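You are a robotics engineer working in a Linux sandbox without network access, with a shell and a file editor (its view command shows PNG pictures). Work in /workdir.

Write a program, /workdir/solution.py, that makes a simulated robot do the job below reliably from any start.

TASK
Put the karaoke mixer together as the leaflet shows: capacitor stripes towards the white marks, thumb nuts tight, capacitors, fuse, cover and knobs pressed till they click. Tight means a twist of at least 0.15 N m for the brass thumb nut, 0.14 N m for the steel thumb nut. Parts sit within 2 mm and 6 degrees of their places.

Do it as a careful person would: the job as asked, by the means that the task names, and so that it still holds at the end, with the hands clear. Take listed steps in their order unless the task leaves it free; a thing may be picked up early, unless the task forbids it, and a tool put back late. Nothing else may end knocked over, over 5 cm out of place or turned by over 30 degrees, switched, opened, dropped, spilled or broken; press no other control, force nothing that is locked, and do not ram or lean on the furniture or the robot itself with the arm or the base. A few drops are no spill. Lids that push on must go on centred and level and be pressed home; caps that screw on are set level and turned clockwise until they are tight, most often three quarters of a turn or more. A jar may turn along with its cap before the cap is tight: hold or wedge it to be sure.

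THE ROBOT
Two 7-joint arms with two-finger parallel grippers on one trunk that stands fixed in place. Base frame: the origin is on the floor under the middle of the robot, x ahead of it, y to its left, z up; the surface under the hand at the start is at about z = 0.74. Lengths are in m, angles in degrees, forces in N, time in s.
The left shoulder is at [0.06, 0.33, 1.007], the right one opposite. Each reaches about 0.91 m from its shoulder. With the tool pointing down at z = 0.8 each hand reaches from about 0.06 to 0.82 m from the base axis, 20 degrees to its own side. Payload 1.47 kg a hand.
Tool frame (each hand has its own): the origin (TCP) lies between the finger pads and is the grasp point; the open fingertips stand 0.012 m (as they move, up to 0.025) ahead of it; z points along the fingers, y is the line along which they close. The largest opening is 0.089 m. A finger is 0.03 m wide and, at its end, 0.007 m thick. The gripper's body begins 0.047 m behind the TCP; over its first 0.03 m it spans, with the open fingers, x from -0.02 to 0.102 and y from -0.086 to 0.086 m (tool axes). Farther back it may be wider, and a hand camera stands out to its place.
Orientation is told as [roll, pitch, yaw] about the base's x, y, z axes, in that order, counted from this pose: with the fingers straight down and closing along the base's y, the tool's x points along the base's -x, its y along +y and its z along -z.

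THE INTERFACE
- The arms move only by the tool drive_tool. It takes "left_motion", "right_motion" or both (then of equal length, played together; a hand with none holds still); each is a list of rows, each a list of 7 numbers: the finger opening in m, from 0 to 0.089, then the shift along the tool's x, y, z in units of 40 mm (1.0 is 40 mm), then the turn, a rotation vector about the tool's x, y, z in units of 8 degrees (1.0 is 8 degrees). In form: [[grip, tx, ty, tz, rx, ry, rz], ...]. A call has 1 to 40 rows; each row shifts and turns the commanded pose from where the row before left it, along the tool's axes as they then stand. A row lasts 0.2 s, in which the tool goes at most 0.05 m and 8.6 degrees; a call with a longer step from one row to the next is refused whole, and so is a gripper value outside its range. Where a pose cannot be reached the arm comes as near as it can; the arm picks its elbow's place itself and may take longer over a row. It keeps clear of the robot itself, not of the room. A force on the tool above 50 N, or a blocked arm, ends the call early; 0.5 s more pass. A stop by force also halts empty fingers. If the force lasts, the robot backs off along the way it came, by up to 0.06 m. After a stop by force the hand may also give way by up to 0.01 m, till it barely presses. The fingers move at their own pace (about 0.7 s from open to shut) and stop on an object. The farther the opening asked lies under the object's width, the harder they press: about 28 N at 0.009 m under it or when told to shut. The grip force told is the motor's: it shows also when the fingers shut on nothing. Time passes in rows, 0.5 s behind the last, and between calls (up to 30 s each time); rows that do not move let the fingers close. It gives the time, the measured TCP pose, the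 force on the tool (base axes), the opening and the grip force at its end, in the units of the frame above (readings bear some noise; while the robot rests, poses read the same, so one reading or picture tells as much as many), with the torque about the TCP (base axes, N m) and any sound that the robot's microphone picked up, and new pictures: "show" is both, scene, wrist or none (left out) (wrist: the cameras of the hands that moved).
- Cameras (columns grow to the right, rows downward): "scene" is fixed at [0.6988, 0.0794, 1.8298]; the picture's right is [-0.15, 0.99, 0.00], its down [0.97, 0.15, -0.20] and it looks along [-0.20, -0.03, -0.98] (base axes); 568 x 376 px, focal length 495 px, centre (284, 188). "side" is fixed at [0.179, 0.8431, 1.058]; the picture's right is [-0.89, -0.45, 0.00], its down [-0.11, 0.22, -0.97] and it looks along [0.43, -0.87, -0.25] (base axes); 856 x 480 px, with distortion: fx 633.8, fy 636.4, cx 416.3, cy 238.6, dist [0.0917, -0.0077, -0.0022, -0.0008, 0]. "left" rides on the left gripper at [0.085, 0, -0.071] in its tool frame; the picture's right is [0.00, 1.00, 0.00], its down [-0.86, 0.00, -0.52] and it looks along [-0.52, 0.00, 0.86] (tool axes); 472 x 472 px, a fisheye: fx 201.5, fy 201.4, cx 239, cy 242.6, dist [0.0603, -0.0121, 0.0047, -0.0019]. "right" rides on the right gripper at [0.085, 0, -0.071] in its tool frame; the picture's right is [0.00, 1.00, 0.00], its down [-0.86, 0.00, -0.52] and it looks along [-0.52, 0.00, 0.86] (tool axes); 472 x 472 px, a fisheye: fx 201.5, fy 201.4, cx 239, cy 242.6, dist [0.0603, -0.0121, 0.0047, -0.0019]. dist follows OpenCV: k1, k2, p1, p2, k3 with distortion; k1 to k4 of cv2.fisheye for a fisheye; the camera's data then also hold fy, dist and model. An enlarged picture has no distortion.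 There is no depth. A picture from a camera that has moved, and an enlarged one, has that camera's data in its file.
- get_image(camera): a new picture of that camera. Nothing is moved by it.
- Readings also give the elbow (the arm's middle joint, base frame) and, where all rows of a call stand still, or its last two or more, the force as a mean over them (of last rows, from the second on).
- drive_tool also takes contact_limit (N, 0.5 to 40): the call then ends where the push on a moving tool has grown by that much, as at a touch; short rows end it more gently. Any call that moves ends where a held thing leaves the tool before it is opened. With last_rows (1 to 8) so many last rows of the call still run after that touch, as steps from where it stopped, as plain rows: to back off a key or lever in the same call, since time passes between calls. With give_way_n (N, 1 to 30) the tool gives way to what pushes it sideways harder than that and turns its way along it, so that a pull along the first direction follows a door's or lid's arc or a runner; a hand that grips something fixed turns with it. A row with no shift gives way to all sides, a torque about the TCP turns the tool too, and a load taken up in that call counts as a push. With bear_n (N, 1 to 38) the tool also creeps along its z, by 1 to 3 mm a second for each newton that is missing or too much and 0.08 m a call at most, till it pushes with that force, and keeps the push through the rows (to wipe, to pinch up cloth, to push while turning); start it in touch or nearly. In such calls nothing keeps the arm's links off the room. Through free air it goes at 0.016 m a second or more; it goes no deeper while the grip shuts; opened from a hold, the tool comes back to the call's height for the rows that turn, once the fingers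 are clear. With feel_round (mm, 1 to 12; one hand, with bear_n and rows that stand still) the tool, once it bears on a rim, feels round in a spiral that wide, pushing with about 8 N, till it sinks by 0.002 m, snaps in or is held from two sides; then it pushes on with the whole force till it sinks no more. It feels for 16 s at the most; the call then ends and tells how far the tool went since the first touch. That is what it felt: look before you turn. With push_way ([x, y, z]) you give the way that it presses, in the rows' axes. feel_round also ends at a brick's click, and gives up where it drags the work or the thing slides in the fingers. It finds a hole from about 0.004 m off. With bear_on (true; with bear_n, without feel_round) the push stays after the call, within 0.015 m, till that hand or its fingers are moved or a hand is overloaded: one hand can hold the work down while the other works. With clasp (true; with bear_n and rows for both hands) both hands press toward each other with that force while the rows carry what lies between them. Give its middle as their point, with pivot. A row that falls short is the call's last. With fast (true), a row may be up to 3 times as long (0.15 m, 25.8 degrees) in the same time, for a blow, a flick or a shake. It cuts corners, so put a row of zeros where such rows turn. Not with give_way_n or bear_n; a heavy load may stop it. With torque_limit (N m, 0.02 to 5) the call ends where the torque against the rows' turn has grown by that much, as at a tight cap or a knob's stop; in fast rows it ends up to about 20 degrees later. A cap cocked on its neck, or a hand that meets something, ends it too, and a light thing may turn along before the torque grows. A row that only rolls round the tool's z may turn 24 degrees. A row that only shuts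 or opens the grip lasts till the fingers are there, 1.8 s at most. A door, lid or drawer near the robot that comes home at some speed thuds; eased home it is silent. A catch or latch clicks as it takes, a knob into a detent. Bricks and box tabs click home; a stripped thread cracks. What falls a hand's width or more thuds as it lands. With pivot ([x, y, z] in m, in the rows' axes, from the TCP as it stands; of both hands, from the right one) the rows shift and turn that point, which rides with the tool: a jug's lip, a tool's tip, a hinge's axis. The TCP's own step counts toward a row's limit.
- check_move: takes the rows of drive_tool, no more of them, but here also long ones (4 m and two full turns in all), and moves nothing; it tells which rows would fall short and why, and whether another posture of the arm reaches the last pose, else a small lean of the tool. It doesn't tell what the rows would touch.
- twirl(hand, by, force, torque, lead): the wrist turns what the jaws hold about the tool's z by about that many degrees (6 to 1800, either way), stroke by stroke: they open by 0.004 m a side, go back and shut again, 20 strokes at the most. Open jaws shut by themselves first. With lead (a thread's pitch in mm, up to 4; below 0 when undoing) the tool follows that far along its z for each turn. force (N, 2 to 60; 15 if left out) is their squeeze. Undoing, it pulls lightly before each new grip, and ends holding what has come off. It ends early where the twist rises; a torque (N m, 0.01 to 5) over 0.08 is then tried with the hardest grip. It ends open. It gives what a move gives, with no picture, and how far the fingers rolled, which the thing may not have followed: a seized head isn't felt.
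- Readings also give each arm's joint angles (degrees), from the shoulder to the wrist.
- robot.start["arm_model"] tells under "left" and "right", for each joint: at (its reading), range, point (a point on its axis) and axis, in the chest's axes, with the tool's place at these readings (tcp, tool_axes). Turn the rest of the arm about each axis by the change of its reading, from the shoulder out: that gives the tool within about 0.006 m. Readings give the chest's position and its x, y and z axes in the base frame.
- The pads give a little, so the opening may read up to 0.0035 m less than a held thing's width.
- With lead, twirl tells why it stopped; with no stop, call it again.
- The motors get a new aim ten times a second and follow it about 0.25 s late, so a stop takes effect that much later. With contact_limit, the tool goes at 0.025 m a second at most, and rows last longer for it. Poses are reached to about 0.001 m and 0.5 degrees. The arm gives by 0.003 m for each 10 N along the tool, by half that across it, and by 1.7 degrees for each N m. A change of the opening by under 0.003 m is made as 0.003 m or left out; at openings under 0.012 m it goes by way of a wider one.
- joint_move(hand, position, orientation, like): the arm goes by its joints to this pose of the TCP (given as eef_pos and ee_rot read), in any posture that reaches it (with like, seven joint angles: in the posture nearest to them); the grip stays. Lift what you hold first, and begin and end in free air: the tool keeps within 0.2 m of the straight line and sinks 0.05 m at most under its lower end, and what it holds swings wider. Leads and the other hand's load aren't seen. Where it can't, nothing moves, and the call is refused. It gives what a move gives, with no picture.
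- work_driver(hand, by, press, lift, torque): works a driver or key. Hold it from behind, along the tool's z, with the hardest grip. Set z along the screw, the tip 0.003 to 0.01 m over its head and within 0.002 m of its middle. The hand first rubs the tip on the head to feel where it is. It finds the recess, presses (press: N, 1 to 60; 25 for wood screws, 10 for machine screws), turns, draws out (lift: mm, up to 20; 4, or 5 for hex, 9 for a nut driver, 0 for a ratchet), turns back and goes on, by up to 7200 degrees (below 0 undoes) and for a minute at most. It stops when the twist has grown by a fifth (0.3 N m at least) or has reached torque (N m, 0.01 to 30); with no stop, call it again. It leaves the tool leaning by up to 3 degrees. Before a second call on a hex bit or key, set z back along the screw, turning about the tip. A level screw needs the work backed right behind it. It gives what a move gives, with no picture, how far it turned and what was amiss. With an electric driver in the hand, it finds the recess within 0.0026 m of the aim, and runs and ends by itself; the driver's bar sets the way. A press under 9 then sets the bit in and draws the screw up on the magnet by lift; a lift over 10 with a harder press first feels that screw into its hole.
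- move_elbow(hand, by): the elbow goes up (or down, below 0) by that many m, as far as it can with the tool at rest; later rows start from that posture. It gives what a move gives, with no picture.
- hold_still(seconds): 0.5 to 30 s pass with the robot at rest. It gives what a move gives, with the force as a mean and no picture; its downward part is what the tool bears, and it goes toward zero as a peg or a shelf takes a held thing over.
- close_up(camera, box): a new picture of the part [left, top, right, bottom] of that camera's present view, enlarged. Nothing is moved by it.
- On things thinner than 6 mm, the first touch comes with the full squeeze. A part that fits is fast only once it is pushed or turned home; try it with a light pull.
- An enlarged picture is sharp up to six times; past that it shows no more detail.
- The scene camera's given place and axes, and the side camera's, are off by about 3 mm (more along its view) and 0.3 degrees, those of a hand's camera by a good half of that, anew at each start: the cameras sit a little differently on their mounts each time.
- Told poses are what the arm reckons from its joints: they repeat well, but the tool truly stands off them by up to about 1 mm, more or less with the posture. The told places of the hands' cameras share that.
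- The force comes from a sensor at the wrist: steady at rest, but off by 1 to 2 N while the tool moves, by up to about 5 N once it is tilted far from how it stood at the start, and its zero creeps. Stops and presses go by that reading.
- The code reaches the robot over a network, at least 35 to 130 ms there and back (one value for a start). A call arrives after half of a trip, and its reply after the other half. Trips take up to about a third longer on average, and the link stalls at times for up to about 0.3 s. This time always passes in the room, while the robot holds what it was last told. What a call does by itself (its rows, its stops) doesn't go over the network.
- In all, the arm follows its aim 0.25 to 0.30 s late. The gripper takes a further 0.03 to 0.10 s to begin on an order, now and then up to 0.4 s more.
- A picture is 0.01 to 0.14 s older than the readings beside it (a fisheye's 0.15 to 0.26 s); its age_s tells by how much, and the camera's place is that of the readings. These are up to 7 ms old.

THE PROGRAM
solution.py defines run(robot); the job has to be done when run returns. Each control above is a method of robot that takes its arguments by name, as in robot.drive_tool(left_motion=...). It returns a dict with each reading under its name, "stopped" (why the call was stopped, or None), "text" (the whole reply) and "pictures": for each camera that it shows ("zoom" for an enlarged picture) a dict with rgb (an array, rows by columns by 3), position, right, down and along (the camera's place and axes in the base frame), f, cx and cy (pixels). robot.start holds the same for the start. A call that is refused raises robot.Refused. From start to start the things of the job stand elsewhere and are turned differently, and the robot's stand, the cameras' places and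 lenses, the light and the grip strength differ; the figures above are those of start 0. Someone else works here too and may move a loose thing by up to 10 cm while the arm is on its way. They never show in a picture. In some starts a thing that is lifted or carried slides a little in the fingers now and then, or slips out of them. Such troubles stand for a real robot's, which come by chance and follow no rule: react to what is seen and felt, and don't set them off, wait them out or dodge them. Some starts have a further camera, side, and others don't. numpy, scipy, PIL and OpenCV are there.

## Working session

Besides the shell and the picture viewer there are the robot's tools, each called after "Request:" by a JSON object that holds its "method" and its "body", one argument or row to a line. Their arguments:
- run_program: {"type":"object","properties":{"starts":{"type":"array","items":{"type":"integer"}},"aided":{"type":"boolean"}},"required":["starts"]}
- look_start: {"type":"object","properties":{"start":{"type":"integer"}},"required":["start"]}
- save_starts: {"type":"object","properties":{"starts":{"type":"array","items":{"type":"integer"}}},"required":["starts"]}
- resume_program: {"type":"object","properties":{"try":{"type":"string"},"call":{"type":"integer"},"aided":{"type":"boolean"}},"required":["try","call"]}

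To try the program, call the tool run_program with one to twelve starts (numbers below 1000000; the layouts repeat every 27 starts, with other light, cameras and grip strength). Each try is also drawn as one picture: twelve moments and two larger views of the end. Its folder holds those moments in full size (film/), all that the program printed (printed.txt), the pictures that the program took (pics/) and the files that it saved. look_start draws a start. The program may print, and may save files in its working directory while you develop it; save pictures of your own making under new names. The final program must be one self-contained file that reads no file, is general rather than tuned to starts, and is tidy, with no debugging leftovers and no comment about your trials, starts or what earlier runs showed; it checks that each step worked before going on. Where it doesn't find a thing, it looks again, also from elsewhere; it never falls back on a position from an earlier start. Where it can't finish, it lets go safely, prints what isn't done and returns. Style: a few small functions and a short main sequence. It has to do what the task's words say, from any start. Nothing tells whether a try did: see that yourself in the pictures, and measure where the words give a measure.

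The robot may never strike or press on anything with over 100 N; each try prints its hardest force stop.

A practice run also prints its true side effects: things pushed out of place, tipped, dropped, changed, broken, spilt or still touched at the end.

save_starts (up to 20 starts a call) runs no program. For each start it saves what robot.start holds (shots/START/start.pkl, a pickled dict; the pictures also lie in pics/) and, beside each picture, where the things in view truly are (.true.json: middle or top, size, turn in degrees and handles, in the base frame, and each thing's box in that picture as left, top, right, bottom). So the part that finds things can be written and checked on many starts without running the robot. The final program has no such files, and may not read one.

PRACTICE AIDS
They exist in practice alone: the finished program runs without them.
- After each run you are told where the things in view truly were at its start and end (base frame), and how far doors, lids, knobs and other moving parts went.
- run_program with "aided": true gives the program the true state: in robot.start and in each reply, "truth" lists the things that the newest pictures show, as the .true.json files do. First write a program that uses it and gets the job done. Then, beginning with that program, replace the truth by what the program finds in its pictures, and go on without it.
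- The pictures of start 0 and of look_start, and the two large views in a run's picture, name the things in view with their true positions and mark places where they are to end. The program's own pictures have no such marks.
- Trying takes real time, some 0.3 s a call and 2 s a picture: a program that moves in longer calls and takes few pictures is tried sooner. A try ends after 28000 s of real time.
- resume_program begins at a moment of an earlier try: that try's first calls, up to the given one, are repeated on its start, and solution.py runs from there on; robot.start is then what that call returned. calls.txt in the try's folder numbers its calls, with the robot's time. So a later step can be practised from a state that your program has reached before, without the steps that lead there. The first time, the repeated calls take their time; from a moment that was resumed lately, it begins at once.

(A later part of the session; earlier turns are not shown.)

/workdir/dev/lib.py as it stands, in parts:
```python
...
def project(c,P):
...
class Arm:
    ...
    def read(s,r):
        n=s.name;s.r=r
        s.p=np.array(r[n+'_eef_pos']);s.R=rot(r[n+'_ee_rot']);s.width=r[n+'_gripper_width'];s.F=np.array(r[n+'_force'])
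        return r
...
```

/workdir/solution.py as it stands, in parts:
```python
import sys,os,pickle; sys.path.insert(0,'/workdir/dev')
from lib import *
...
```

Request:
{"method": "run_program", "body": {
  "starts": [0],
  "aided": true
}}

```text
start 0: the program ran to its end; ended at 84 s after 105 calls; force stops 0; side effects: none; picture: runs/007_start0/film.png
truly, at the start (base frame, m): mixer chassis middle [0.537, 0.003, 0.764], turned -89.0 degrees; ring transformer middle [0.46, 0.196, 0.752], turned 7.0 degrees; clamp disc middle [0.732, 0.359, 0.743], turned 162.0 degrees; black heat sink middle [0.459, -0.221, 0.758], turned 151.0 degrees; brown tone board middle [0.584, 0.315, 0.754], turned -2.0 degrees; radio module middle [0.428, -0.036, 0.748], turned 115.0 degrees; blue face plate middle [0.66, 0.12, 0.753], turned -90.0 degrees; brass thumb nut middle [0.742, 0.273, 0.745], turned 149.0 degrees; blue capacitor middle [0.546, -0.268, 0.756], turned -174.0 degrees; blue capacitor middle [0.484, -0.382, 0.756], turned 118.0 degrees; red fuse middle [0.453, -0.164, 0.743], turned 178.0 degrees; steel thumb nut middle [0.603, 0.251, 0.745], turned 81.0 degrees; steel thumb nut middle [0.582, 0.422, 0.745], turned -164.0 degrees; black knob middle [0.542, -0.44, 0.748], turned -32.0 degrees; black knob middle [0.587, -0.153, 0.748], turned -158.0 degrees; black knob middle [0.549, -0.223, 0.748], turned -90.0 degrees
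truly, at the end (base frame, m): mixer chassis middle [0.537, 0.003, 0.764], turned -89.0 degrees; ring transformer middle [0.46, 0.196, 0.752], turned 7.0 degrees; clamp disc middle [0.732, 0.359, 0.743], turned 162.0 degrees; black heat sink middle [0.459, -0.221, 0.758], turned 151.0 degrees; brown tone board middle [0.584, 0.315, 0.754], turned -2.0 degrees; radio module middle [0.428, -0.036, 0.748], turned 115.0 degrees; blue face plate middle [0.66, 0.12, 0.753], turned -90.0 degrees; brass thumb nut middle [0.742, 0.273, 0.745], turned 149.0 degrees; blue capacitor middle [0.546, -0.268, 0.756], turned -174.0 degrees; blue capacitor middle [0.484, -0.382, 0.756], turned 118.0 degrees; red fuse middle [0.453, -0.164, 0.743], turned 178.0 degrees; steel thumb nut middle [0.603, 0.251, 0.745], turned 81.0 degrees; steel thumb nut middle [0.582, 0.422, 0.745], turned -164.0 degrees; black knob middle [0.542, -0.44, 0.748], turned -32.0 degrees; black knob middle [0.587, -0.153, 0.748], turned -158.0 degrees; black knob middle [0.549, -0.223, 0.748], turned -90.0 degrees
0.089 0.0888 [0.4997 0.4798 0.7524] [-0.2 -0.1  0.1] stopped in row 21 (left hand): the force on the tool changed by as much as was asked; the commanded pose now lies on the row's line, as far along as the tool got
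0.07 0.0699 [0.5007 0.4801 0.7588] [-0.1 -0.1  0.5] stopped in row 15 (left hand): the force on the tool changed by as much as was asked; the commanded pose now lies on the row's line, as far along as the tool got
0.05 0.0499 [0.4997 0.4807 0.763 ] [ 0.1 -0.2  0.4] stopped in row 11 (left hand): the force on the tool changed by as much as was asked; the commanded pose now lies on the row's line, as far along as the tool got
0.03 0.0299 [0.4995 0.4801 0.7652] [-0.4 -0.4  1. ] stopped in row 9 (left hand): the force on the tool changed by as much as was asked; the commanded pose now lies on the row's line, as far along as the tool got
0.02 0.02 [0.5003 0.4799 0.7656] [-0.2 -0.1  0.7] stopped in row 9 (left hand): the force on the tool changed by as much as was asked; the commanded pose now lies on the row's line, as far along as the tool got
0.0 0.0 [0.5004 0.4798 0.7646] [ 0.  -0.4  0.4] stopped in row 10 (left hand): the force on the tool changed by as much as was asked; the commanded pose now lies on the row's line, as far along as the tool got
time_s: 43.8
left_eef_pos: [0.5004, 0.4798, 0.7646]
left_ee_rot: [0.1, 0.0, -0.1]
left_force: [0.0, -0.4, 0.4]
left_moment: [0.07, 0.0, 0.01]
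left_gripper_width: 0.0
left_finger_force: 22.5
left_joint angles: [97.5, -44.2, -114.4, 125.4, -56.8, 49.5, -160.2]
left_elbow: [0.1361, 0.5421, 1.2019]
right_eef_pos: [0.4209, -0.1919, 1.0347]
right_ee_rot: [0.0, 0.0, 0.0]
right_force: [0.1, -0.1, 0.0]
right_moment: [0.02, 0.01, 0.0]
right_gripper_width: 0.0888
right_finger_force: 0.1
right_joint angles: [80.8, -29.6, -48.4, 123.0, -22.2, 78.6, -139.0]
right_elbow: [0.0801, -0.449, 1.2789]
left joints allow a turn about the tool's z of: [20.0, -360.0]
chest position: [-0.0, 0.0002, 1.0069]
chest axes: [[1.0, 0.0, 0.0], [0.0, 1.0, 0.0], [0.0, 0.0, 1.0]]
stopped in row 10 (left hand): the force on the tool changed by as much as was asked; the commanded pose now lies on the row's line, as far along as the tool got
step 0 [ 0.3  0.4 -0.7]
step 0.0003 [0. 0. 0.]
step 0.0003 [0. 0. 0.]
step 0.0005 [-1.2  0.8  0. ]
step 0.001 [-1.1  0.9  0.1]
step -0.0003 [ 0.   0.1 -0.1]
step -0.0005 [ 1.   0.2 -0.2]
step 0 [ 0.  -1.  -0.2]
step 0 [0.1 0.  0. ]
```

```bash
cd /workdir; cp runs/007_start0/D.pkl dev/D7.pkl; cat > dev/ortho.py <<'E'
import sys,pickle,json; sys.path.insert(0,'/workdir/dev')
from lib import *
def load(f):
    c=json.load(open(f[:-4]+'.json'));c={k:(np.array(v) if isinstance(v,list) else v) for k,v in c.items()};c['rgb']=cv2.imread(f)[...,::-1].copy();return c
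def ortho(c,o,yaw,z,ext,s=4,grid=10):
    xs=np.arange(ext[0],ext[1],1/s);ys=np.arange(ext[3],ext[2],-1/s)
    X,Y=np.meshgrid(xs,ys);a=np.radians(yaw)
    P=np.stack([o[0]+(X*np.cos(a)-Y*np.sin(a))/1e3,o[1]+(X*np.sin(a)+Y*np.cos(a))/1e3,X*0+0.74+z/1e3],-1)
    uv=project(c,P.reshape(-1,3)).reshape(*X.shape,2).astype(np.float32)
    im=cv2.remap(np.ascontiguousarray(c['rgb'][...,::-1]),uv[...,0],uv[...,1],cv2.INTER_LINEAR)
    for x in range(-200,201,grid):
        for y in range(-200,201,grid):
            cv2.circle(im,(int((x-ext[0])*s),int((ext[3]-y)*s)),1,(0,0,255),-1)
        if x%20==0:
            cv2.putText(im,str(x),(int((x-ext[0])*s)-8,10),0,0.35,(255,0,255));cv2.putText(im,str(x),(0,int((ext[3]-x)*s)+3),0,0.35,(255,0,255))
    return im
E
python3 - <<'E'
import sys; sys.path.insert(0,'/workdir/dev')
from ortho import *
D=pickle.load(open('dev/D7.pkl','rb'))
print([(i,d['tag']) for i,d in enumerate(D)])
C=[d['cam'] for d in D if d['tag']=='chassis']
o=(0.537,0.003)
a=np.hstack([ortho(C[0],o,-89,3,(-125,-30,-70,70),5),ortho(C[2],o,-89,6,(-50,50,-70,70),5),ortho(C[3],o,-89,6,(30,125,-70,70),5)])
b=np.hstack([C[i]['rgb'][...,::-1] for i in (7,8,10)]);b=cv2.resize(b,(a.shape[1],472))
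cv2.imwrite('pics/m.png',np.vstack([a,b]))
F=[d['cam']['rgb'][...,::-1] for d in D if d['tag']=='finger']
cv2.imwrite('pics/m2.png',np.hstack([F[i] for i in (0,3,6,7)]))
E
```

```text
[(0, 'finger'), (1, 'finger'), (2, 'finger'), (3, 'finger'), (4, 'finger'), (5, 'finger'), (6, 'finger'), (7, 'finger'), (8, 'finger'), (9, 'chassis'), (10, 'chassis'), (11, 'chassis'), (12, 'chassis'), (13, 'chassis'), (14, 'chassis'), (15, 'chassis'), (16, 'chassis'), (17, 'chassis'), (18, 'chassis'), (19, 'chassis'), (20, 'plate'), (21, 'plate'), (22, 'plate'), (23, 'plate'), (24, 'plate'), (25, 'board'), (26, 'board'), (27, 'board'), (28, 'board'), (29, 'cover'), (30, 'cover'), (31, 'cover'), (32, 'cover'), (33, 'cover')]
```

View /workdir/pics/m.png

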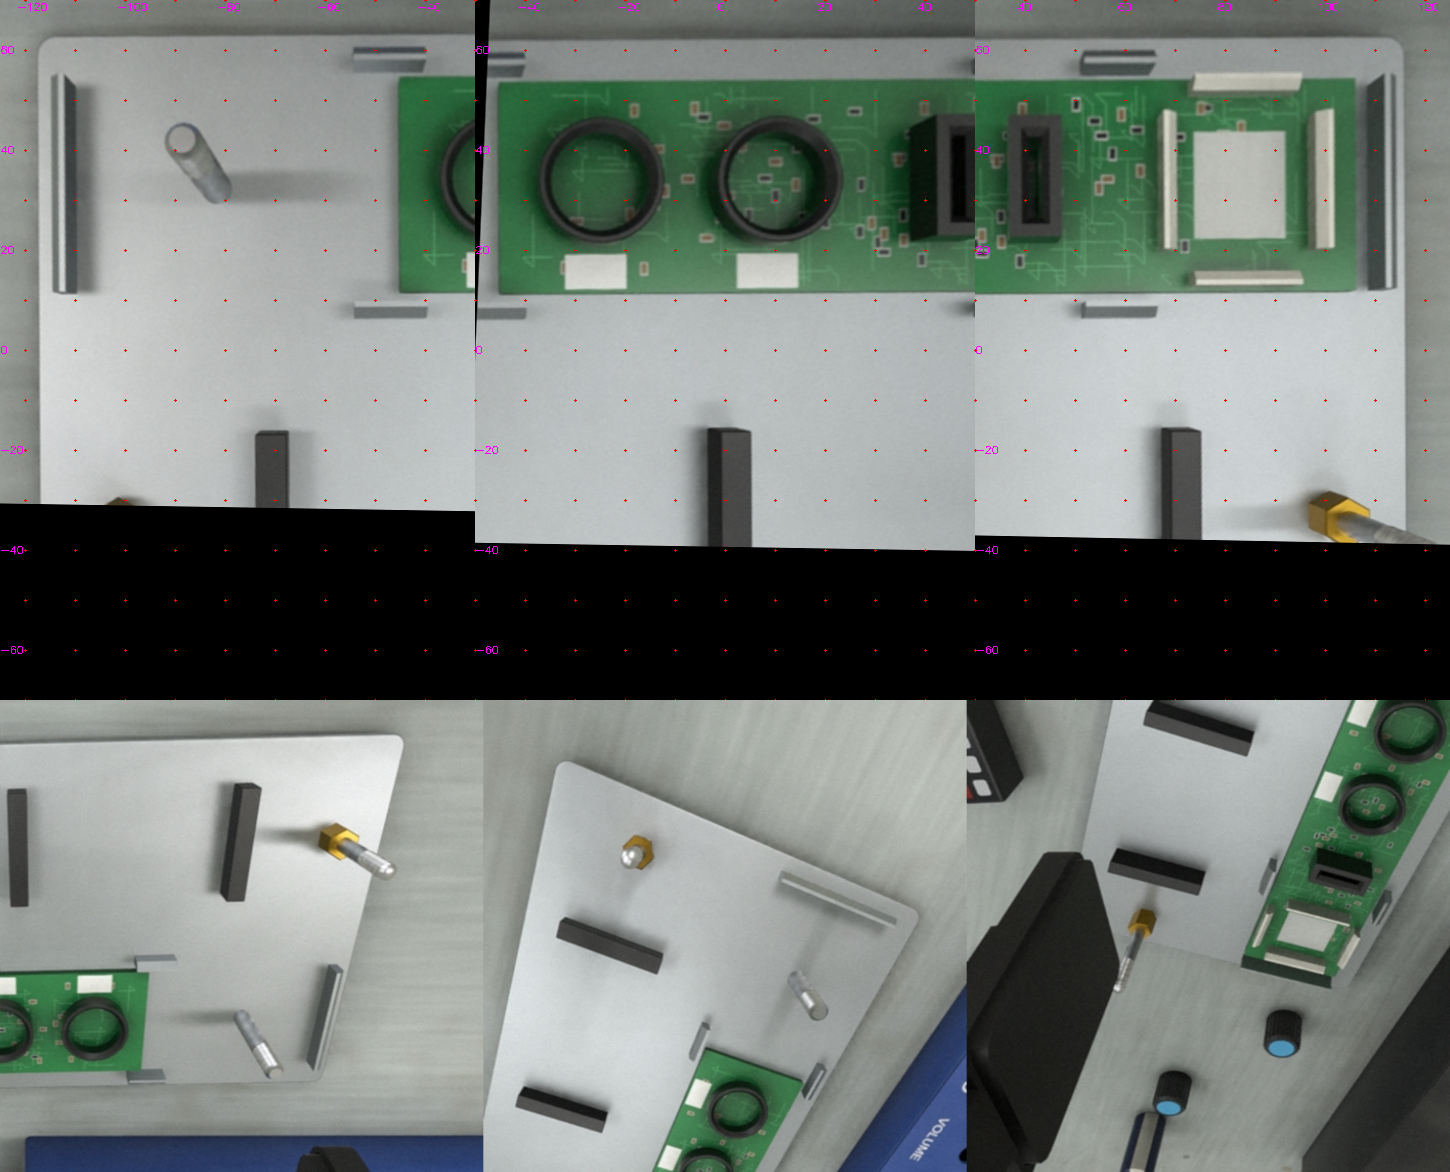

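View /workdir/pics/m2.png

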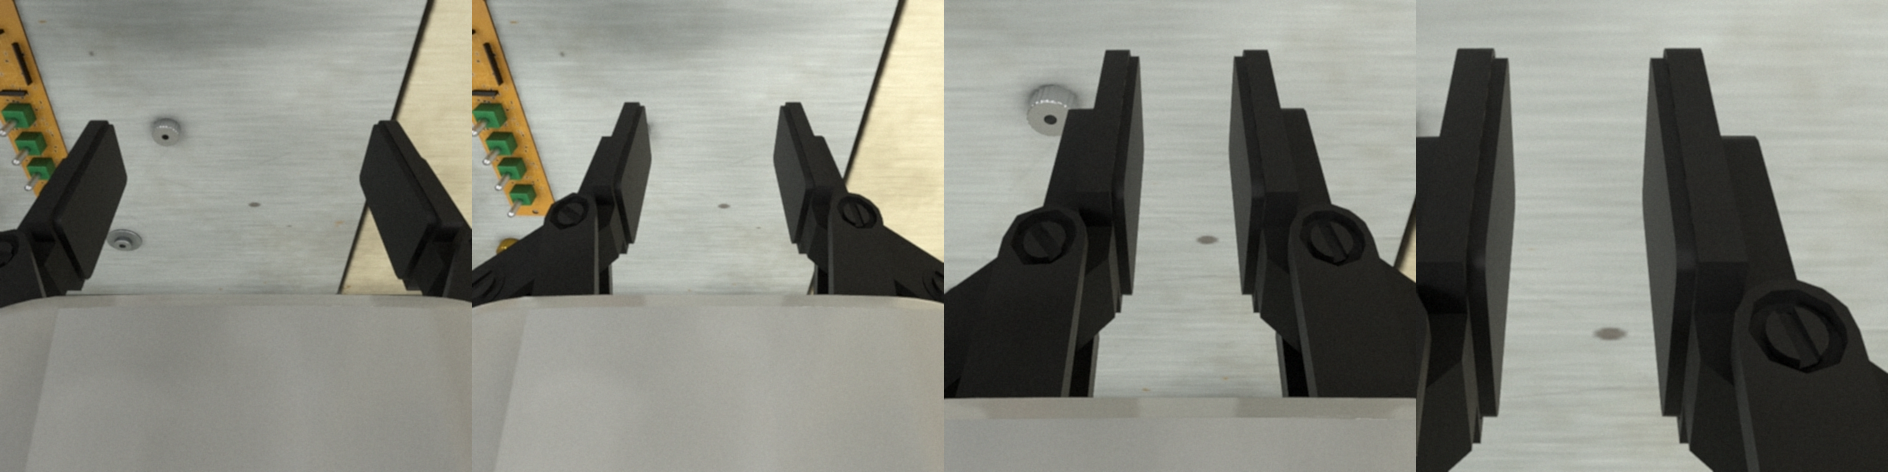

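```bash
cd /workdir; python3 - <<'E'
import sys; sys.path.insert(0,'/workdir/dev')
from ortho import *
D=pickle.load(open('dev/D7.pkl','rb'))
c=lambda i:D[i]['cam']
def two(i,j,o,yaw,z,h): return np.hstack([ortho(c(i),o,yaw,z,(-125,0,-h,h),5),ortho(c(j),o,yaw,z,(0,125,-h,h),5)])
r=lambda n:load(f'runs/006_start0/pics/{n:03d}_zoom.png')
sm=np.hstack([ortho(r(3),(0.459,-0.221),151,36,(-25,25,-25,25),6.25,5),ortho(r(29),(0.428,-0.036),115,17,(-25,25,-25,25),6.25,5),ortho(load('runs/005_start0/pics/017_zoom.png'),(0.453,-0.164),178,6,(-25,25,-25,25),6.25,5),ortho(r(16),(0.546,-0.268),-174,32,(-25,25,-25,25),6.25,5)])[:,:1250]
cv2.imwrite('pics/m.png',np.vstack([two(20,21,(0.66,0.12),-90,27,36),two(25,26,(0.584,0.315),-2,2,26),two(29,30,(0.66,-0.13),-90,47,36),sm]))
E
```

```text
(no output)
```

View /workdir/pics/m.png

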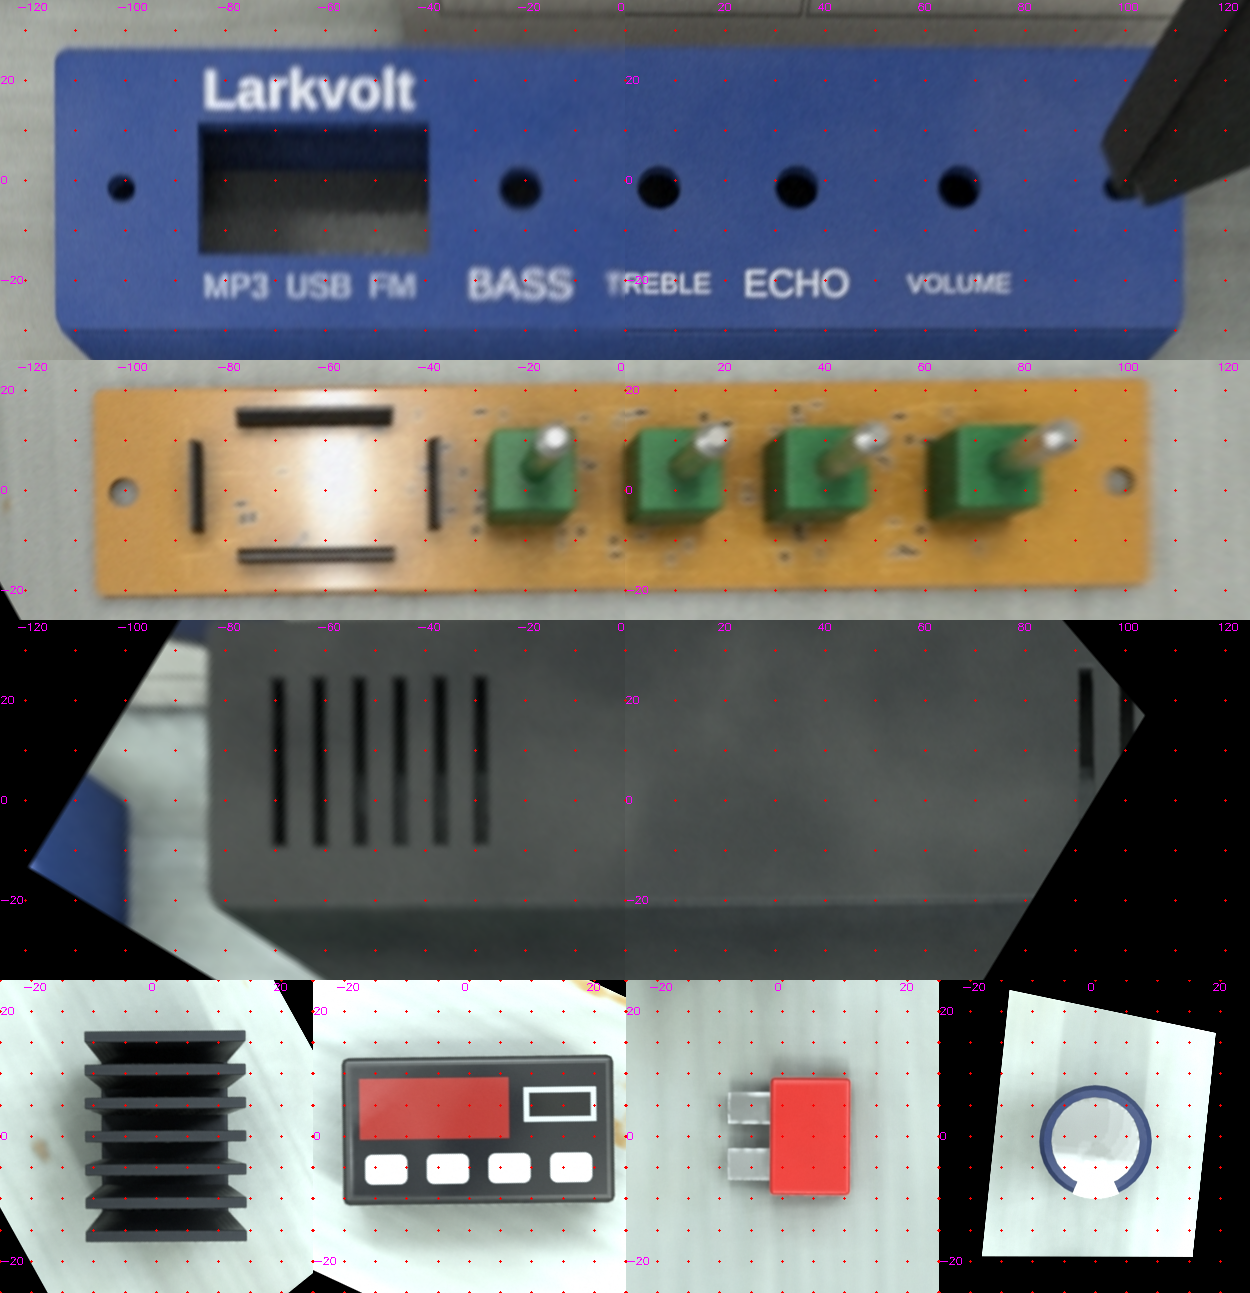

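```bash
cd /workdir; mkdir -p src; cat > src/a_head.py <<'E'
"""Puts the karaoke mixer together.

Every part is described by a few blocks and drums. The hand cameras find the parts by matching
the edges and colours of these shapes, on the bench, in the fingers and on the chassis.
Lengths are in mm, angles in degrees, and poses are 4 x 4 matrices in the base frame.
"""
from collections import namedtuple
from dataclasses import dataclass

import cv2
import numpy as np
from scipy.spatial.transform import Rotation

BENCH = 740.0
UP = np.array([0.0, 0.0, 1.0])


# ---------------------------------------------------------------- poses and shapes

def shift(x=0.0, y=0.0, z=0.0):
    pose = np.eye(4)
    pose[:3, 3] = x, y, z
    return pose


def turn(x=0.0, y=0.0, z=0.0):
    pose = np.eye(4)
    pose[:3, :3] = cv2.Rodrigues(np.radians([x, y, z]))[0]
    return pose


def turn_of(pose):
    return Rotation.from_matrix(pose[:3, :3]).as_rotvec(degrees=True)


def inverse(pose):
    return np.linalg.inv(pose)


def apply(pose, points):
    return np.asarray(points, float) @ pose[:3, :3].T + pose[:3, 3]


def nudged(pose, by):
    """The pose shifted by by[:3] and turned about its own origin by by[3:], in base axes."""
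    return shift(*(pose[:3, 3] + by[:3])) @ turn(*by[3:]) @ shift(*-pose[:3, 3]) @ pose


def length(vectors):
    return np.linalg.norm(vectors, axis=-1)


def bearing(vector):
    return np.degrees(np.arctan2(vector[1], vector[0]))


Solid = namedtuple("Solid", "round middle half colour")


def block(x, y, width, depth, foot, top, colour=None):
    return Solid(False, (x, y, (foot + top) / 2), (width / 2, depth / 2, (top - foot) / 2), colour)


def drum(x, y, diameter, foot, top, colour=None):
    return block(x, y, diameter, diameter, foot, top, colour)._replace(round=True)


def rims(solid, eye, spacing):
    """Points along the edges of a solid that may show from the eye, and the edges' directions."""
    middle, half = np.array(solid.middle), np.array(solid.half)
    levels = (1, -1) if half[2] > 0.3 else (1,)
    lines, curves = [], []
    if solid.round:
        angle = np.linspace(0, 2 * np.pi, max(12, int(6.3 * half[0] / spacing)), endpoint=False)
        cos, sin = np.cos(angle), np.sin(angle)
        curves = [(np.c_[cos, sin, 0 * cos + z], np.c_[-sin, cos, 0 * cos]) for z in levels]
        away = (eye - middle)[:2]
        if length(away) > 1.5 * half[0]:
            sides = np.radians(bearing(away)) + np.arccos(half[0] / length(away)) * np.array([-1, 1])
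            lines = [((np.cos(side), np.sin(side), 0), 2) for side in sides]
    else:
        for side in (-1, 1):
            lines += [((0, side, z), 0) for z in levels] + [((side, 0, z), 1) for z in levels]
            lines += [((side, y, 0), 2) for y in (-1, 1)]
    for centre, axis in lines:
        count = int(2 * half[axis] / spacing)
        way = np.tile(np.eye(3)[axis], (count, 1))
        curves.append((centre + way * np.linspace(-1, 1, count + 2)[1:-1, None], way))
    points, ways = map(np.vstack, zip(*curves))
    return middle + points * half, ways


def entries(solids, eye, points, grow=0.0):
    """How far along each ray from the eye to a point (0 to 1) it enters each solid; inf if never."""
    start = eye - np.array([solid.middle for solid in solids])
    half = np.maximum(np.array([solid.half for solid in solids]) + grow, 1e-3)
    ray = (points - eye)[:, None, :] + 1e-9
    low, high = (-half - start) / ray, (half - start) / ray
    enter, leave = np.minimum(low, high).max(2), np.maximum(low, high).min(2)
    square = (ray[..., :2] ** 2).sum(2)
    nearest = -(ray[..., :2] * start[:, :2]).sum(2) / square
    chord = nearest ** 2 - ((start[:, :2] ** 2).sum(1) - half[:, 0] ** 2) / square
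    chord = np.where([solid.round for solid in solids], np.sign(chord) * np.sqrt(abs(chord)), np.inf)
    enter, leave = np.maximum(enter, nearest - chord), np.minimum(leave, nearest + chord)
    return np.where((enter <= leave) & (enter > 0), enter, np.inf)


def in_sight(bodies, eye, points, grow):
    """Which points no body (solids, pose) hides from the eye."""
    clear = np.ones(len(points), bool)
    for solids, pose in bodies:
        back = inverse(pose)
        enter = entries(solids, apply(back, eye), apply(back, points[clear]), grow).min(1)
        clear[clear] = enter > 0.997
    return clear
E
cat > dev/models0.py <<'E'
M={}
M['chassis']=[block(0,0,234,128,0,3),block(30,33,152,43,3,6,'green'),
 block(-26,15.5,12.4,7,6,6.1,'white'),block(8,15.5,12.4,7,6,6.1,'white'),block(82,33,18,22,6,6.1,'white'),
 drum(-26,33,24,6,12,'black'),drum(8,33,24,6,12,'black'),drum(-26,33,19,12,12.1),drum(8,33,19,12,12.1),
 block(42,33,10,23,6,16,'black'),
 block(-70,-33,5,32,3,10,'black'),block(0,-33,5,32,3,10,'black'),block(70,-33,5,32,3,10,'black'),
 drum(-100,-33,8.5,3,10,'brass'),drum(100,-33,8.5,3,10,'brass'),drum(-100,-33,5,10,38),drum(100,-33,5,10,38),drum(-82,33,6,3,46),
 block(68,33,2,26,6,12,'white'),block(96.5,33,2,26,6,12,'white'),block(82,14.5,20,2,6,12,'white'),block(82,51.5,20,2,6,12,'white')]
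M['plate']=[block(0,0,230,58,0,27,'blue'),block(-61,0,46.5,26.5,27,27.1)]+[drum(x,0,8.5,27,27.1) for x in(-20,8,36,69)]+[drum(x,0,5.8,27,27.1) for x in(-100,100)]
M['board']=[block(0,0,214,42,0,2,'tan')]+[drum(x,0,6,2,2.1) for x in(-100,100)]+[block(x,0,15,17,2,11,'green') for x in(-20,8,36,69)]+[drum(x,0,6,11,28) for x in(-20,8,36,69)]+[block(-61,y,31,2,2,6,'black') for y in(-13.5,13.5)]+[block(x,0,2,18,2,6,'black') for x in(-84.5,-37.5)]
M['cover']=[block(0,0,230,58,0,47,'black')]+[block(s*(60+8*i),0,3,34,47,47.1) for s in(-1,1) for i in range(6)]
M['sink']=[block(0,0,26,34,0,3,'black')]+[block(0,y,26,1.6,3,36,'black') for y in np.linspace(-16.2,16.2,7)]
M['radio']=[block(0,0,44,24,0,17,'black'),block(-7,3.5,24.5,10,17,17.1,'red'),block(13.3,4,11.8,5.5,17,17.1)]+[block(x,-6.5,7,5,17,17.1,'white') for x in(-15,-5,5,15)]
M['fuse']=[block(0,0,5.5,19,7,20,'red'),block(0,-4.6,1,5.2,0,7),block(0,4.6,1,5.2,0,7)]
M['cap']=[drum(0,0,18,0,31.5,'navy'),drum(0,0,14.4,31.9,32)]
M['knob']=[drum(0,0,16.6,0,15.3,'black'),drum(0,0,11.4,15.9,16,'cyan')]
M['big']=[drum(0,0,23.5,0,15.3),drum(0,0,18.4,15.9,16,'cyan')]
M['trafo']=[drum(0,0,47.5,1,21,'orange'),drum(0,0,12,23.9,24),drum(0,0,7,21.9,22)]
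M['steel']=[drum(0,0,19.4,0,10.4),drum(0,0,5.4,10.9,11)]
M['brass']=[drum(0,0,24.4,0,10.4),drum(0,0,6.4,10.9,11)]
M['disc']=[drum(0,0,35,0,2),drum(0,0,17,2,7),drum(0,0,6.8,7,7.1)]
E
cat > dev/ba.py <<'E'
import sys,pickle,json; sys.path.insert(0,'/workdir/dev')
exec(open('/workdir/src/a_head.py').read())
from ortho import load
from scipy.optimize import least_squares
np.set_printoptions(precision=2,suppress=True,linewidth=160)
class V:
    def __init__(s,c):
        s.c=c;s.rgb=c['rgb'].astype(np.float32);s.eye=np.array(c['position'])*1e3;s.axes=np.array([c['right'],c['down'],c['along']]);s.f=c['f'];s.cc=np.array([c['cx'],c['cy']])
        s.soft=cv2.GaussianBlur(s.rgb,(0,0),0.8);s.eye0=s.eye.copy();s.axes0=s.axes.copy()
    def set(s,d):
        s.eye=s.eye0+d[:3]@s.axes0;s.axes=turn(*d[3:])[:3,:3].T@s.axes0
    def project(s,P):
        q=(P-s.eye)@s.axes.T;return q[...,:2]/np.maximum(q[...,2:],1)*s.f+s.cc
def measure(v,P,W,reach):
    uv=v.project(P);t=v.project(P+0.1*W)-uv;t/=length(t)[:,None]+1e-9;n=np.c_[-t[:,1],t[:,0]]
    R=max(2.5,reach*v.f/np.median(length(P-v.eye)));s=np.arange(-np.ceil(R)-1,np.ceil(R)+1.1,0.5)
    pr=0
    for k in(-1.5,0,1.5):
        q=(uv[:,None]+k*t[:,None]+s[:,None]*n[:,None]).astype(np.float32)
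        pr=pr+cv2.remap(v.soft,q,None,cv2.INTER_LINEAR,borderMode=cv2.BORDER_REPLICATE)/3
    g=length(pr[:,2:]-pr[:,:-2]);s=s[1:-1]
    pk=(g[:,1:-1]>=g[:,2:])&(g[:,1:-1]>g[:,:-2])
    sc=pk*g[:,1:-1]*np.exp(-(s[1:-1]/R)**2);i=sc.argmax(1)+1;j=np.arange(len(P))
    a,b,c=g[j,i-1],g[j,i],g[j,i+1]
    d=s[i]+0.25*np.clip((a-c)/(a-2*b+c-1e-6),-1,1)
    return uv+n*d[:,None],n,np.clip((b-2)/10,0,1)*(sc.max(1)>0)
def samples(S,T,v,sp=1.0,block_=()):
    e=apply(inverse(T),v.eye);out=[rims(s,e,sp) for s in S]
    idx=np.concatenate([[i]*len(o[0]) for i,o in enumerate(out)]).astype(int)
    Pl=np.vstack([o[0] for o in out]);W=np.vstack([o[1] for o in out])@T[:3,:3].T;P=apply(T,Pl)
    uv=v.project(P);ok=(uv>3).all(1)&(uv<468).all(1)
    ok[ok]=in_sight([(S,T)],v.eye,P[ok],-0.1)&in_sight(block_,v.eye,P[ok],1)
    return Pl[ok],P[ok],W[ok],idx[ok]
def draw(S,T,v):
    im=np.ascontiguousarray(v.rgb[...,::-1].astype(np.uint8))
    for u in v.project(samples(S,T,v,1.2)[1]): cv2.circle(im,tuple((u*16).astype(int)),12,(0,0,255),-1,cv2.LINE_AA,4)
    return im
def ba(S,groups,he0=np.zeros(6),hes=(2,.25),ds=0.7,each=(.15,.03),first=(5,3,2,1.2),ps=(5,5,.5,.05,.05,5)):
    """groups: list of [T,views]; shared hand-eye"""
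    A0=np.array([[*s.middle[:2],2*s.half[0],2*s.half[1],s.middle[2]-s.half[2],s.middle[2]+s.half[2]] for s in S]);rd=np.array([s.round for s in S]);flat=A0[:,5]-A0[:,4]<0.3
    VS=[(g,v) for g,(T,vs) in enumerate(groups) for v in vs];ng=len(groups);nv=len(VS)
    x=np.zeros(6+6*ng+6*nv+A0.size)
    def un(x):
        A=A0+x[-A0.size:].reshape(A0.shape);A[rd,3]=A[rd,2];A[flat,4]=A[flat,5]-0.1
        Ts=[nudged(groups[g][0],x[6+6*g:12+6*g]) for g in range(ng)]
        for k,(g,v) in enumerate(VS): v.set(he0+x[:6]+x[6+6*ng+6*k:12+6*ng+6*k])
        return A,Ts,np.c_[A[:,:2],A[:,4:].mean(1)],np.c_[A[:,2:4],A[:,5]-A[:,4]]/2
    for reach,d in [(r,1e-3) for r in first]+[(1.5,ds),(1,ds),(0.7,ds),(0.5,ds)]:
        A,Ts,mid,half=un(x);S2=[s._replace(middle=tuple(m),half=tuple(h)) for s,m,h in zip(S,mid,half)];obs=[]
        for g,v in VS:
            Pl,P,W,idx=samples(S2,Ts[g],v)
            if len(P)<5: continue
            q,n,w=measure(v,P,W,reach);k=length(P-v.eye)/v.f;e=((q-v.project(P))*n).sum(1)*k
            w=w/(1+(e/(reach*0.4))**2)
            obs.append((g,v,(Pl-mid[idx])/half[idx],idx,q,n*(k*np.sqrt(w)/0.4)[:,None]))
        sig=np.r_[[hes[0]]*3,[hes[1]]*3,list(ps)*ng,([each[0]]*3+[each[1]]*3)*nv,[d]*A0.size]
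        def res(x):
            A,Ts,mid,half=un(x)
            return np.concatenate([((v.project(apply(Ts[g],mid[i]+U*half[i]))-q)*n).sum(1) for g,v,U,i,q,n in obs]+[x/sig])
        r0=res(x);J=np.array([(res(x+1e-3*e)-r0)/1e-3 for e in np.eye(len(x))]).T
        x=x-np.linalg.solve(J.T@J,J.T@r0)
    A,Ts,mid,half=un(x);sd=np.sqrt(np.diag(np.linalg.inv(J.T@J)))[-A0.size:].reshape(A0.shape)
    print('he',he0+x[:6],'pose',[(T[:3,3],turn_of(T)) for T in Ts][:2])
    for a,s,r in zip(A,sd,rd): print(' ','drum' if r else 'block',' '.join(f"{u:.1f}{'?' if w>0.3*ds else ''}" for k,(u,w) in enumerate(zip(a,s)) if not(r and k==3)))
    return [s._replace(middle=tuple(m),half=tuple(h)) for s,m,h in zip(S,mid,half)],Ts,he0+x[:6]
def mont(ims,cols,sc=1,out='/workdir/pics/m.png'):
    ims=[cv2.resize(i,None,fx=sc,fy=sc,interpolation=cv2.INTER_AREA) for i in ims]
    while len(ims)%cols: ims.append(ims[0]*0)
    cv2.imwrite(out,np.vstack([np.hstack(ims[i:i+cols]) for i in range(0,len(ims),cols)]))
exec(open('/workdir/dev/models0.py').read())
if __name__=='__main__':
    D=pickle.load(open('/workdir/dev/D7.pkl','rb'));ims=[]
    vs=lambda t:[V(d['cam']) for d in D if d['tag']==t]
    v=vs('chassis');S,T,he=ba(M['chassis'],[[shift(537,3,740)@turn(z=-89),v]]);ims+=[draw(S,T[0],v[i]) for i in(3,7,10)]
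    v=vs('plate');S,T,_=ba(M['plate'],[[shift(660,120,740)@turn(z=-90),v]],he,(.3,.05));ims+=[draw(S,T[0],v[3])]
    v=vs('board');S,T,_=ba(M['board'],[[shift(584,315,740)@turn(z=-2),v]],he,(.3,.05));ims+=[draw(S,T[0],v[i]) for i in (2,3)]
    v=vs('cover');S,T,_=ba(M['cover'],[[shift(668,-161,740)@turn(z=-90),v]],ds=2);ims+=[draw(S,T[0],v[i]) for i in (3,4)]
    mont(ims,4,0.9)
E
time python3 dev/ba.py
```

```text
he [-0.33  1.12  2.2   0.12 -0.13 -0.08] pose [(array([538.62,   2.2 , 740.07]), array([  0.02,  -0.11, -88.57]))]
  block -0.1 -0.4 233.5 127.2 2.1 2.3
  block 30.1 32.8 151.3 42.7 4.1 5.0
  block -26.2 15.9 12.2 6.9 6.5? 6.6
  block 7.7 15.9 12.2 7.0 6.4? 6.5
  block 82.2 32.9 18.3 21.3 5.6? 5.7
  drum -26.1 32.7 23.9 6.5? 13.1
  drum 7.8 32.7 23.9 6.7 13.2
  drum -26.3 32.8? 18.6 11.9? 12.0?
  drum 8.0? 33.0? 19.0? 12.0? 12.1?
  block 40.9 32.7 9.9 22.7 6.3 16.1
  block -70.1 -32.6 5.8 33.3 3.2? 12.1
  block -0.2 -32.4 5.9 33.8 2.8 11.5
  block 70.1 -32.4 5.8 33.9 2.2 10.9
  drum -100.6 -33.0 8.7 2.7? 9.1?
  drum 100.9 -33.2 9.1 2.5 10.5
  drum -100.1 -32.4 5.0 9.7? 37.1?
  drum 100.4 -33.0 4.4 10.0? 37.0?
  drum -81.1 32.6 5.9 3.1? 45.7?
  block 67.8 33.2 1.6 26.6 4.6 10.4
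  block 97.5 33.0 3.7 26.2 5.8 10.0
  block 82.1 14.0 20.5 2.3 6.0? 11.5
  block 81.8 51.5 20.0 3.4 6.9? 11.3?
he [ 0.53  0.67  1.4   0.05 -0.17 -0.1 ] pose [(array([659.45, 120.51, 738.73]), array([  0.06,   0.03, -89.88]))]
  block -1.1? 1.5? 228.9? 60.1 -0.4? 27.1?
  block -60.8? -0.4? 46.1 26.7 26.9? 27.0?
  drum -19.5? -0.2? 8.2 26.6? 26.7?
  drum 8.2? -0.2? 8.1 26.7? 26.8?
  drum 35.9? -0.2? 8.3 26.6? 26.7?
  drum 68.6? -0.1? 8.3 26.5? 26.6?
  drum -99.6? -0.1? 5.1? 26.7? 26.8?
  drum 100.3? -0.2? 5.4 26.7? 26.8?
he [-0.33  1.42  1.71  0.26 -0.27 -0.16] pose [(array([582.83, 314.38, 738.39]), array([-0.01, -0.23, -1.82]))]
  block -0.1? 0.2? 212.2? 41.9 -0.6? 0.5?
  drum -99.9? -0.7? 5.8 1.8? 1.9?
  drum 99.5? 0.3? 5.5 1.7? 1.8?
  block -19.3? -0.1? 15.4 15.3 0.6? 12.4?
  block 8.4? 0.0? 15.3 15.4 1.1? 12.0?
  block 36.0? 0.2? 15.3 15.5 1.5? 11.5?
  block 68.6? 0.2? 15.4 15.8 1.5? 11.2?
  drum -19.8? -0.2? 4.9 11.0? 27.9?
  drum 8.2? -0.0? 5.4 12.1? 26.9?
  drum 35.9? 0.1? 5.4 12.0? 26.9?
  drum 68.6? 0.2? 5.8 12.1? 26.6?
  block -61.0? -13.1? 31.0? 0.0 2.0? 6.1?
  block -61.3? 14.2? 31.5 0.1 1.9? 6.5?
  block -84.2? -1.0? 2.4 18.3 2.0? 5.7?
  block -37.7? -0.3? 2.2 18.3 3.6? 4.3?
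he [ 0.94 -0.59  1.6  -0.   -0.13 -0.1 ] pose [(array([ 667.46, -161.7 ,  740.11]), array([ -0.02,  -0.06, -89.4 ]))]
  block 0.0 -0.0 229.3? 58.0 -1.9 46.9
  block -60.1 -0.2 2.8 33.4 47.5? 47.6
  block -68.1 -0.1 2.8 33.5 47.5? 47.6
  block -76.1? -0.2 2.8 33.5 47.5? 47.6
  block -84.1? -0.1 2.7 33.6 47.4? 47.5
  block -92.1? 0.0 2.6 33.5 47.3? 47.4
  block -100.1? -0.0 2.6 33.5 47.4? 47.5
  block 60.0 0.1 2.8 33.6 47.2? 47.3
  block 68.1 0.0 2.8 33.7 47.2? 47.3
  block 76.1 0.1 2.8 33.7 47.2? 47.3
  block 84.1? 0.1 2.8 33.7 47.2? 47.3
  block 92.1? 0.1 2.8 33.7 47.2? 47.3
  block 100.2? 0.1 2.7 33.6 47.1? 47.2
real	0m6.540s
user	0m9.428s
sys	0m0.307s
```

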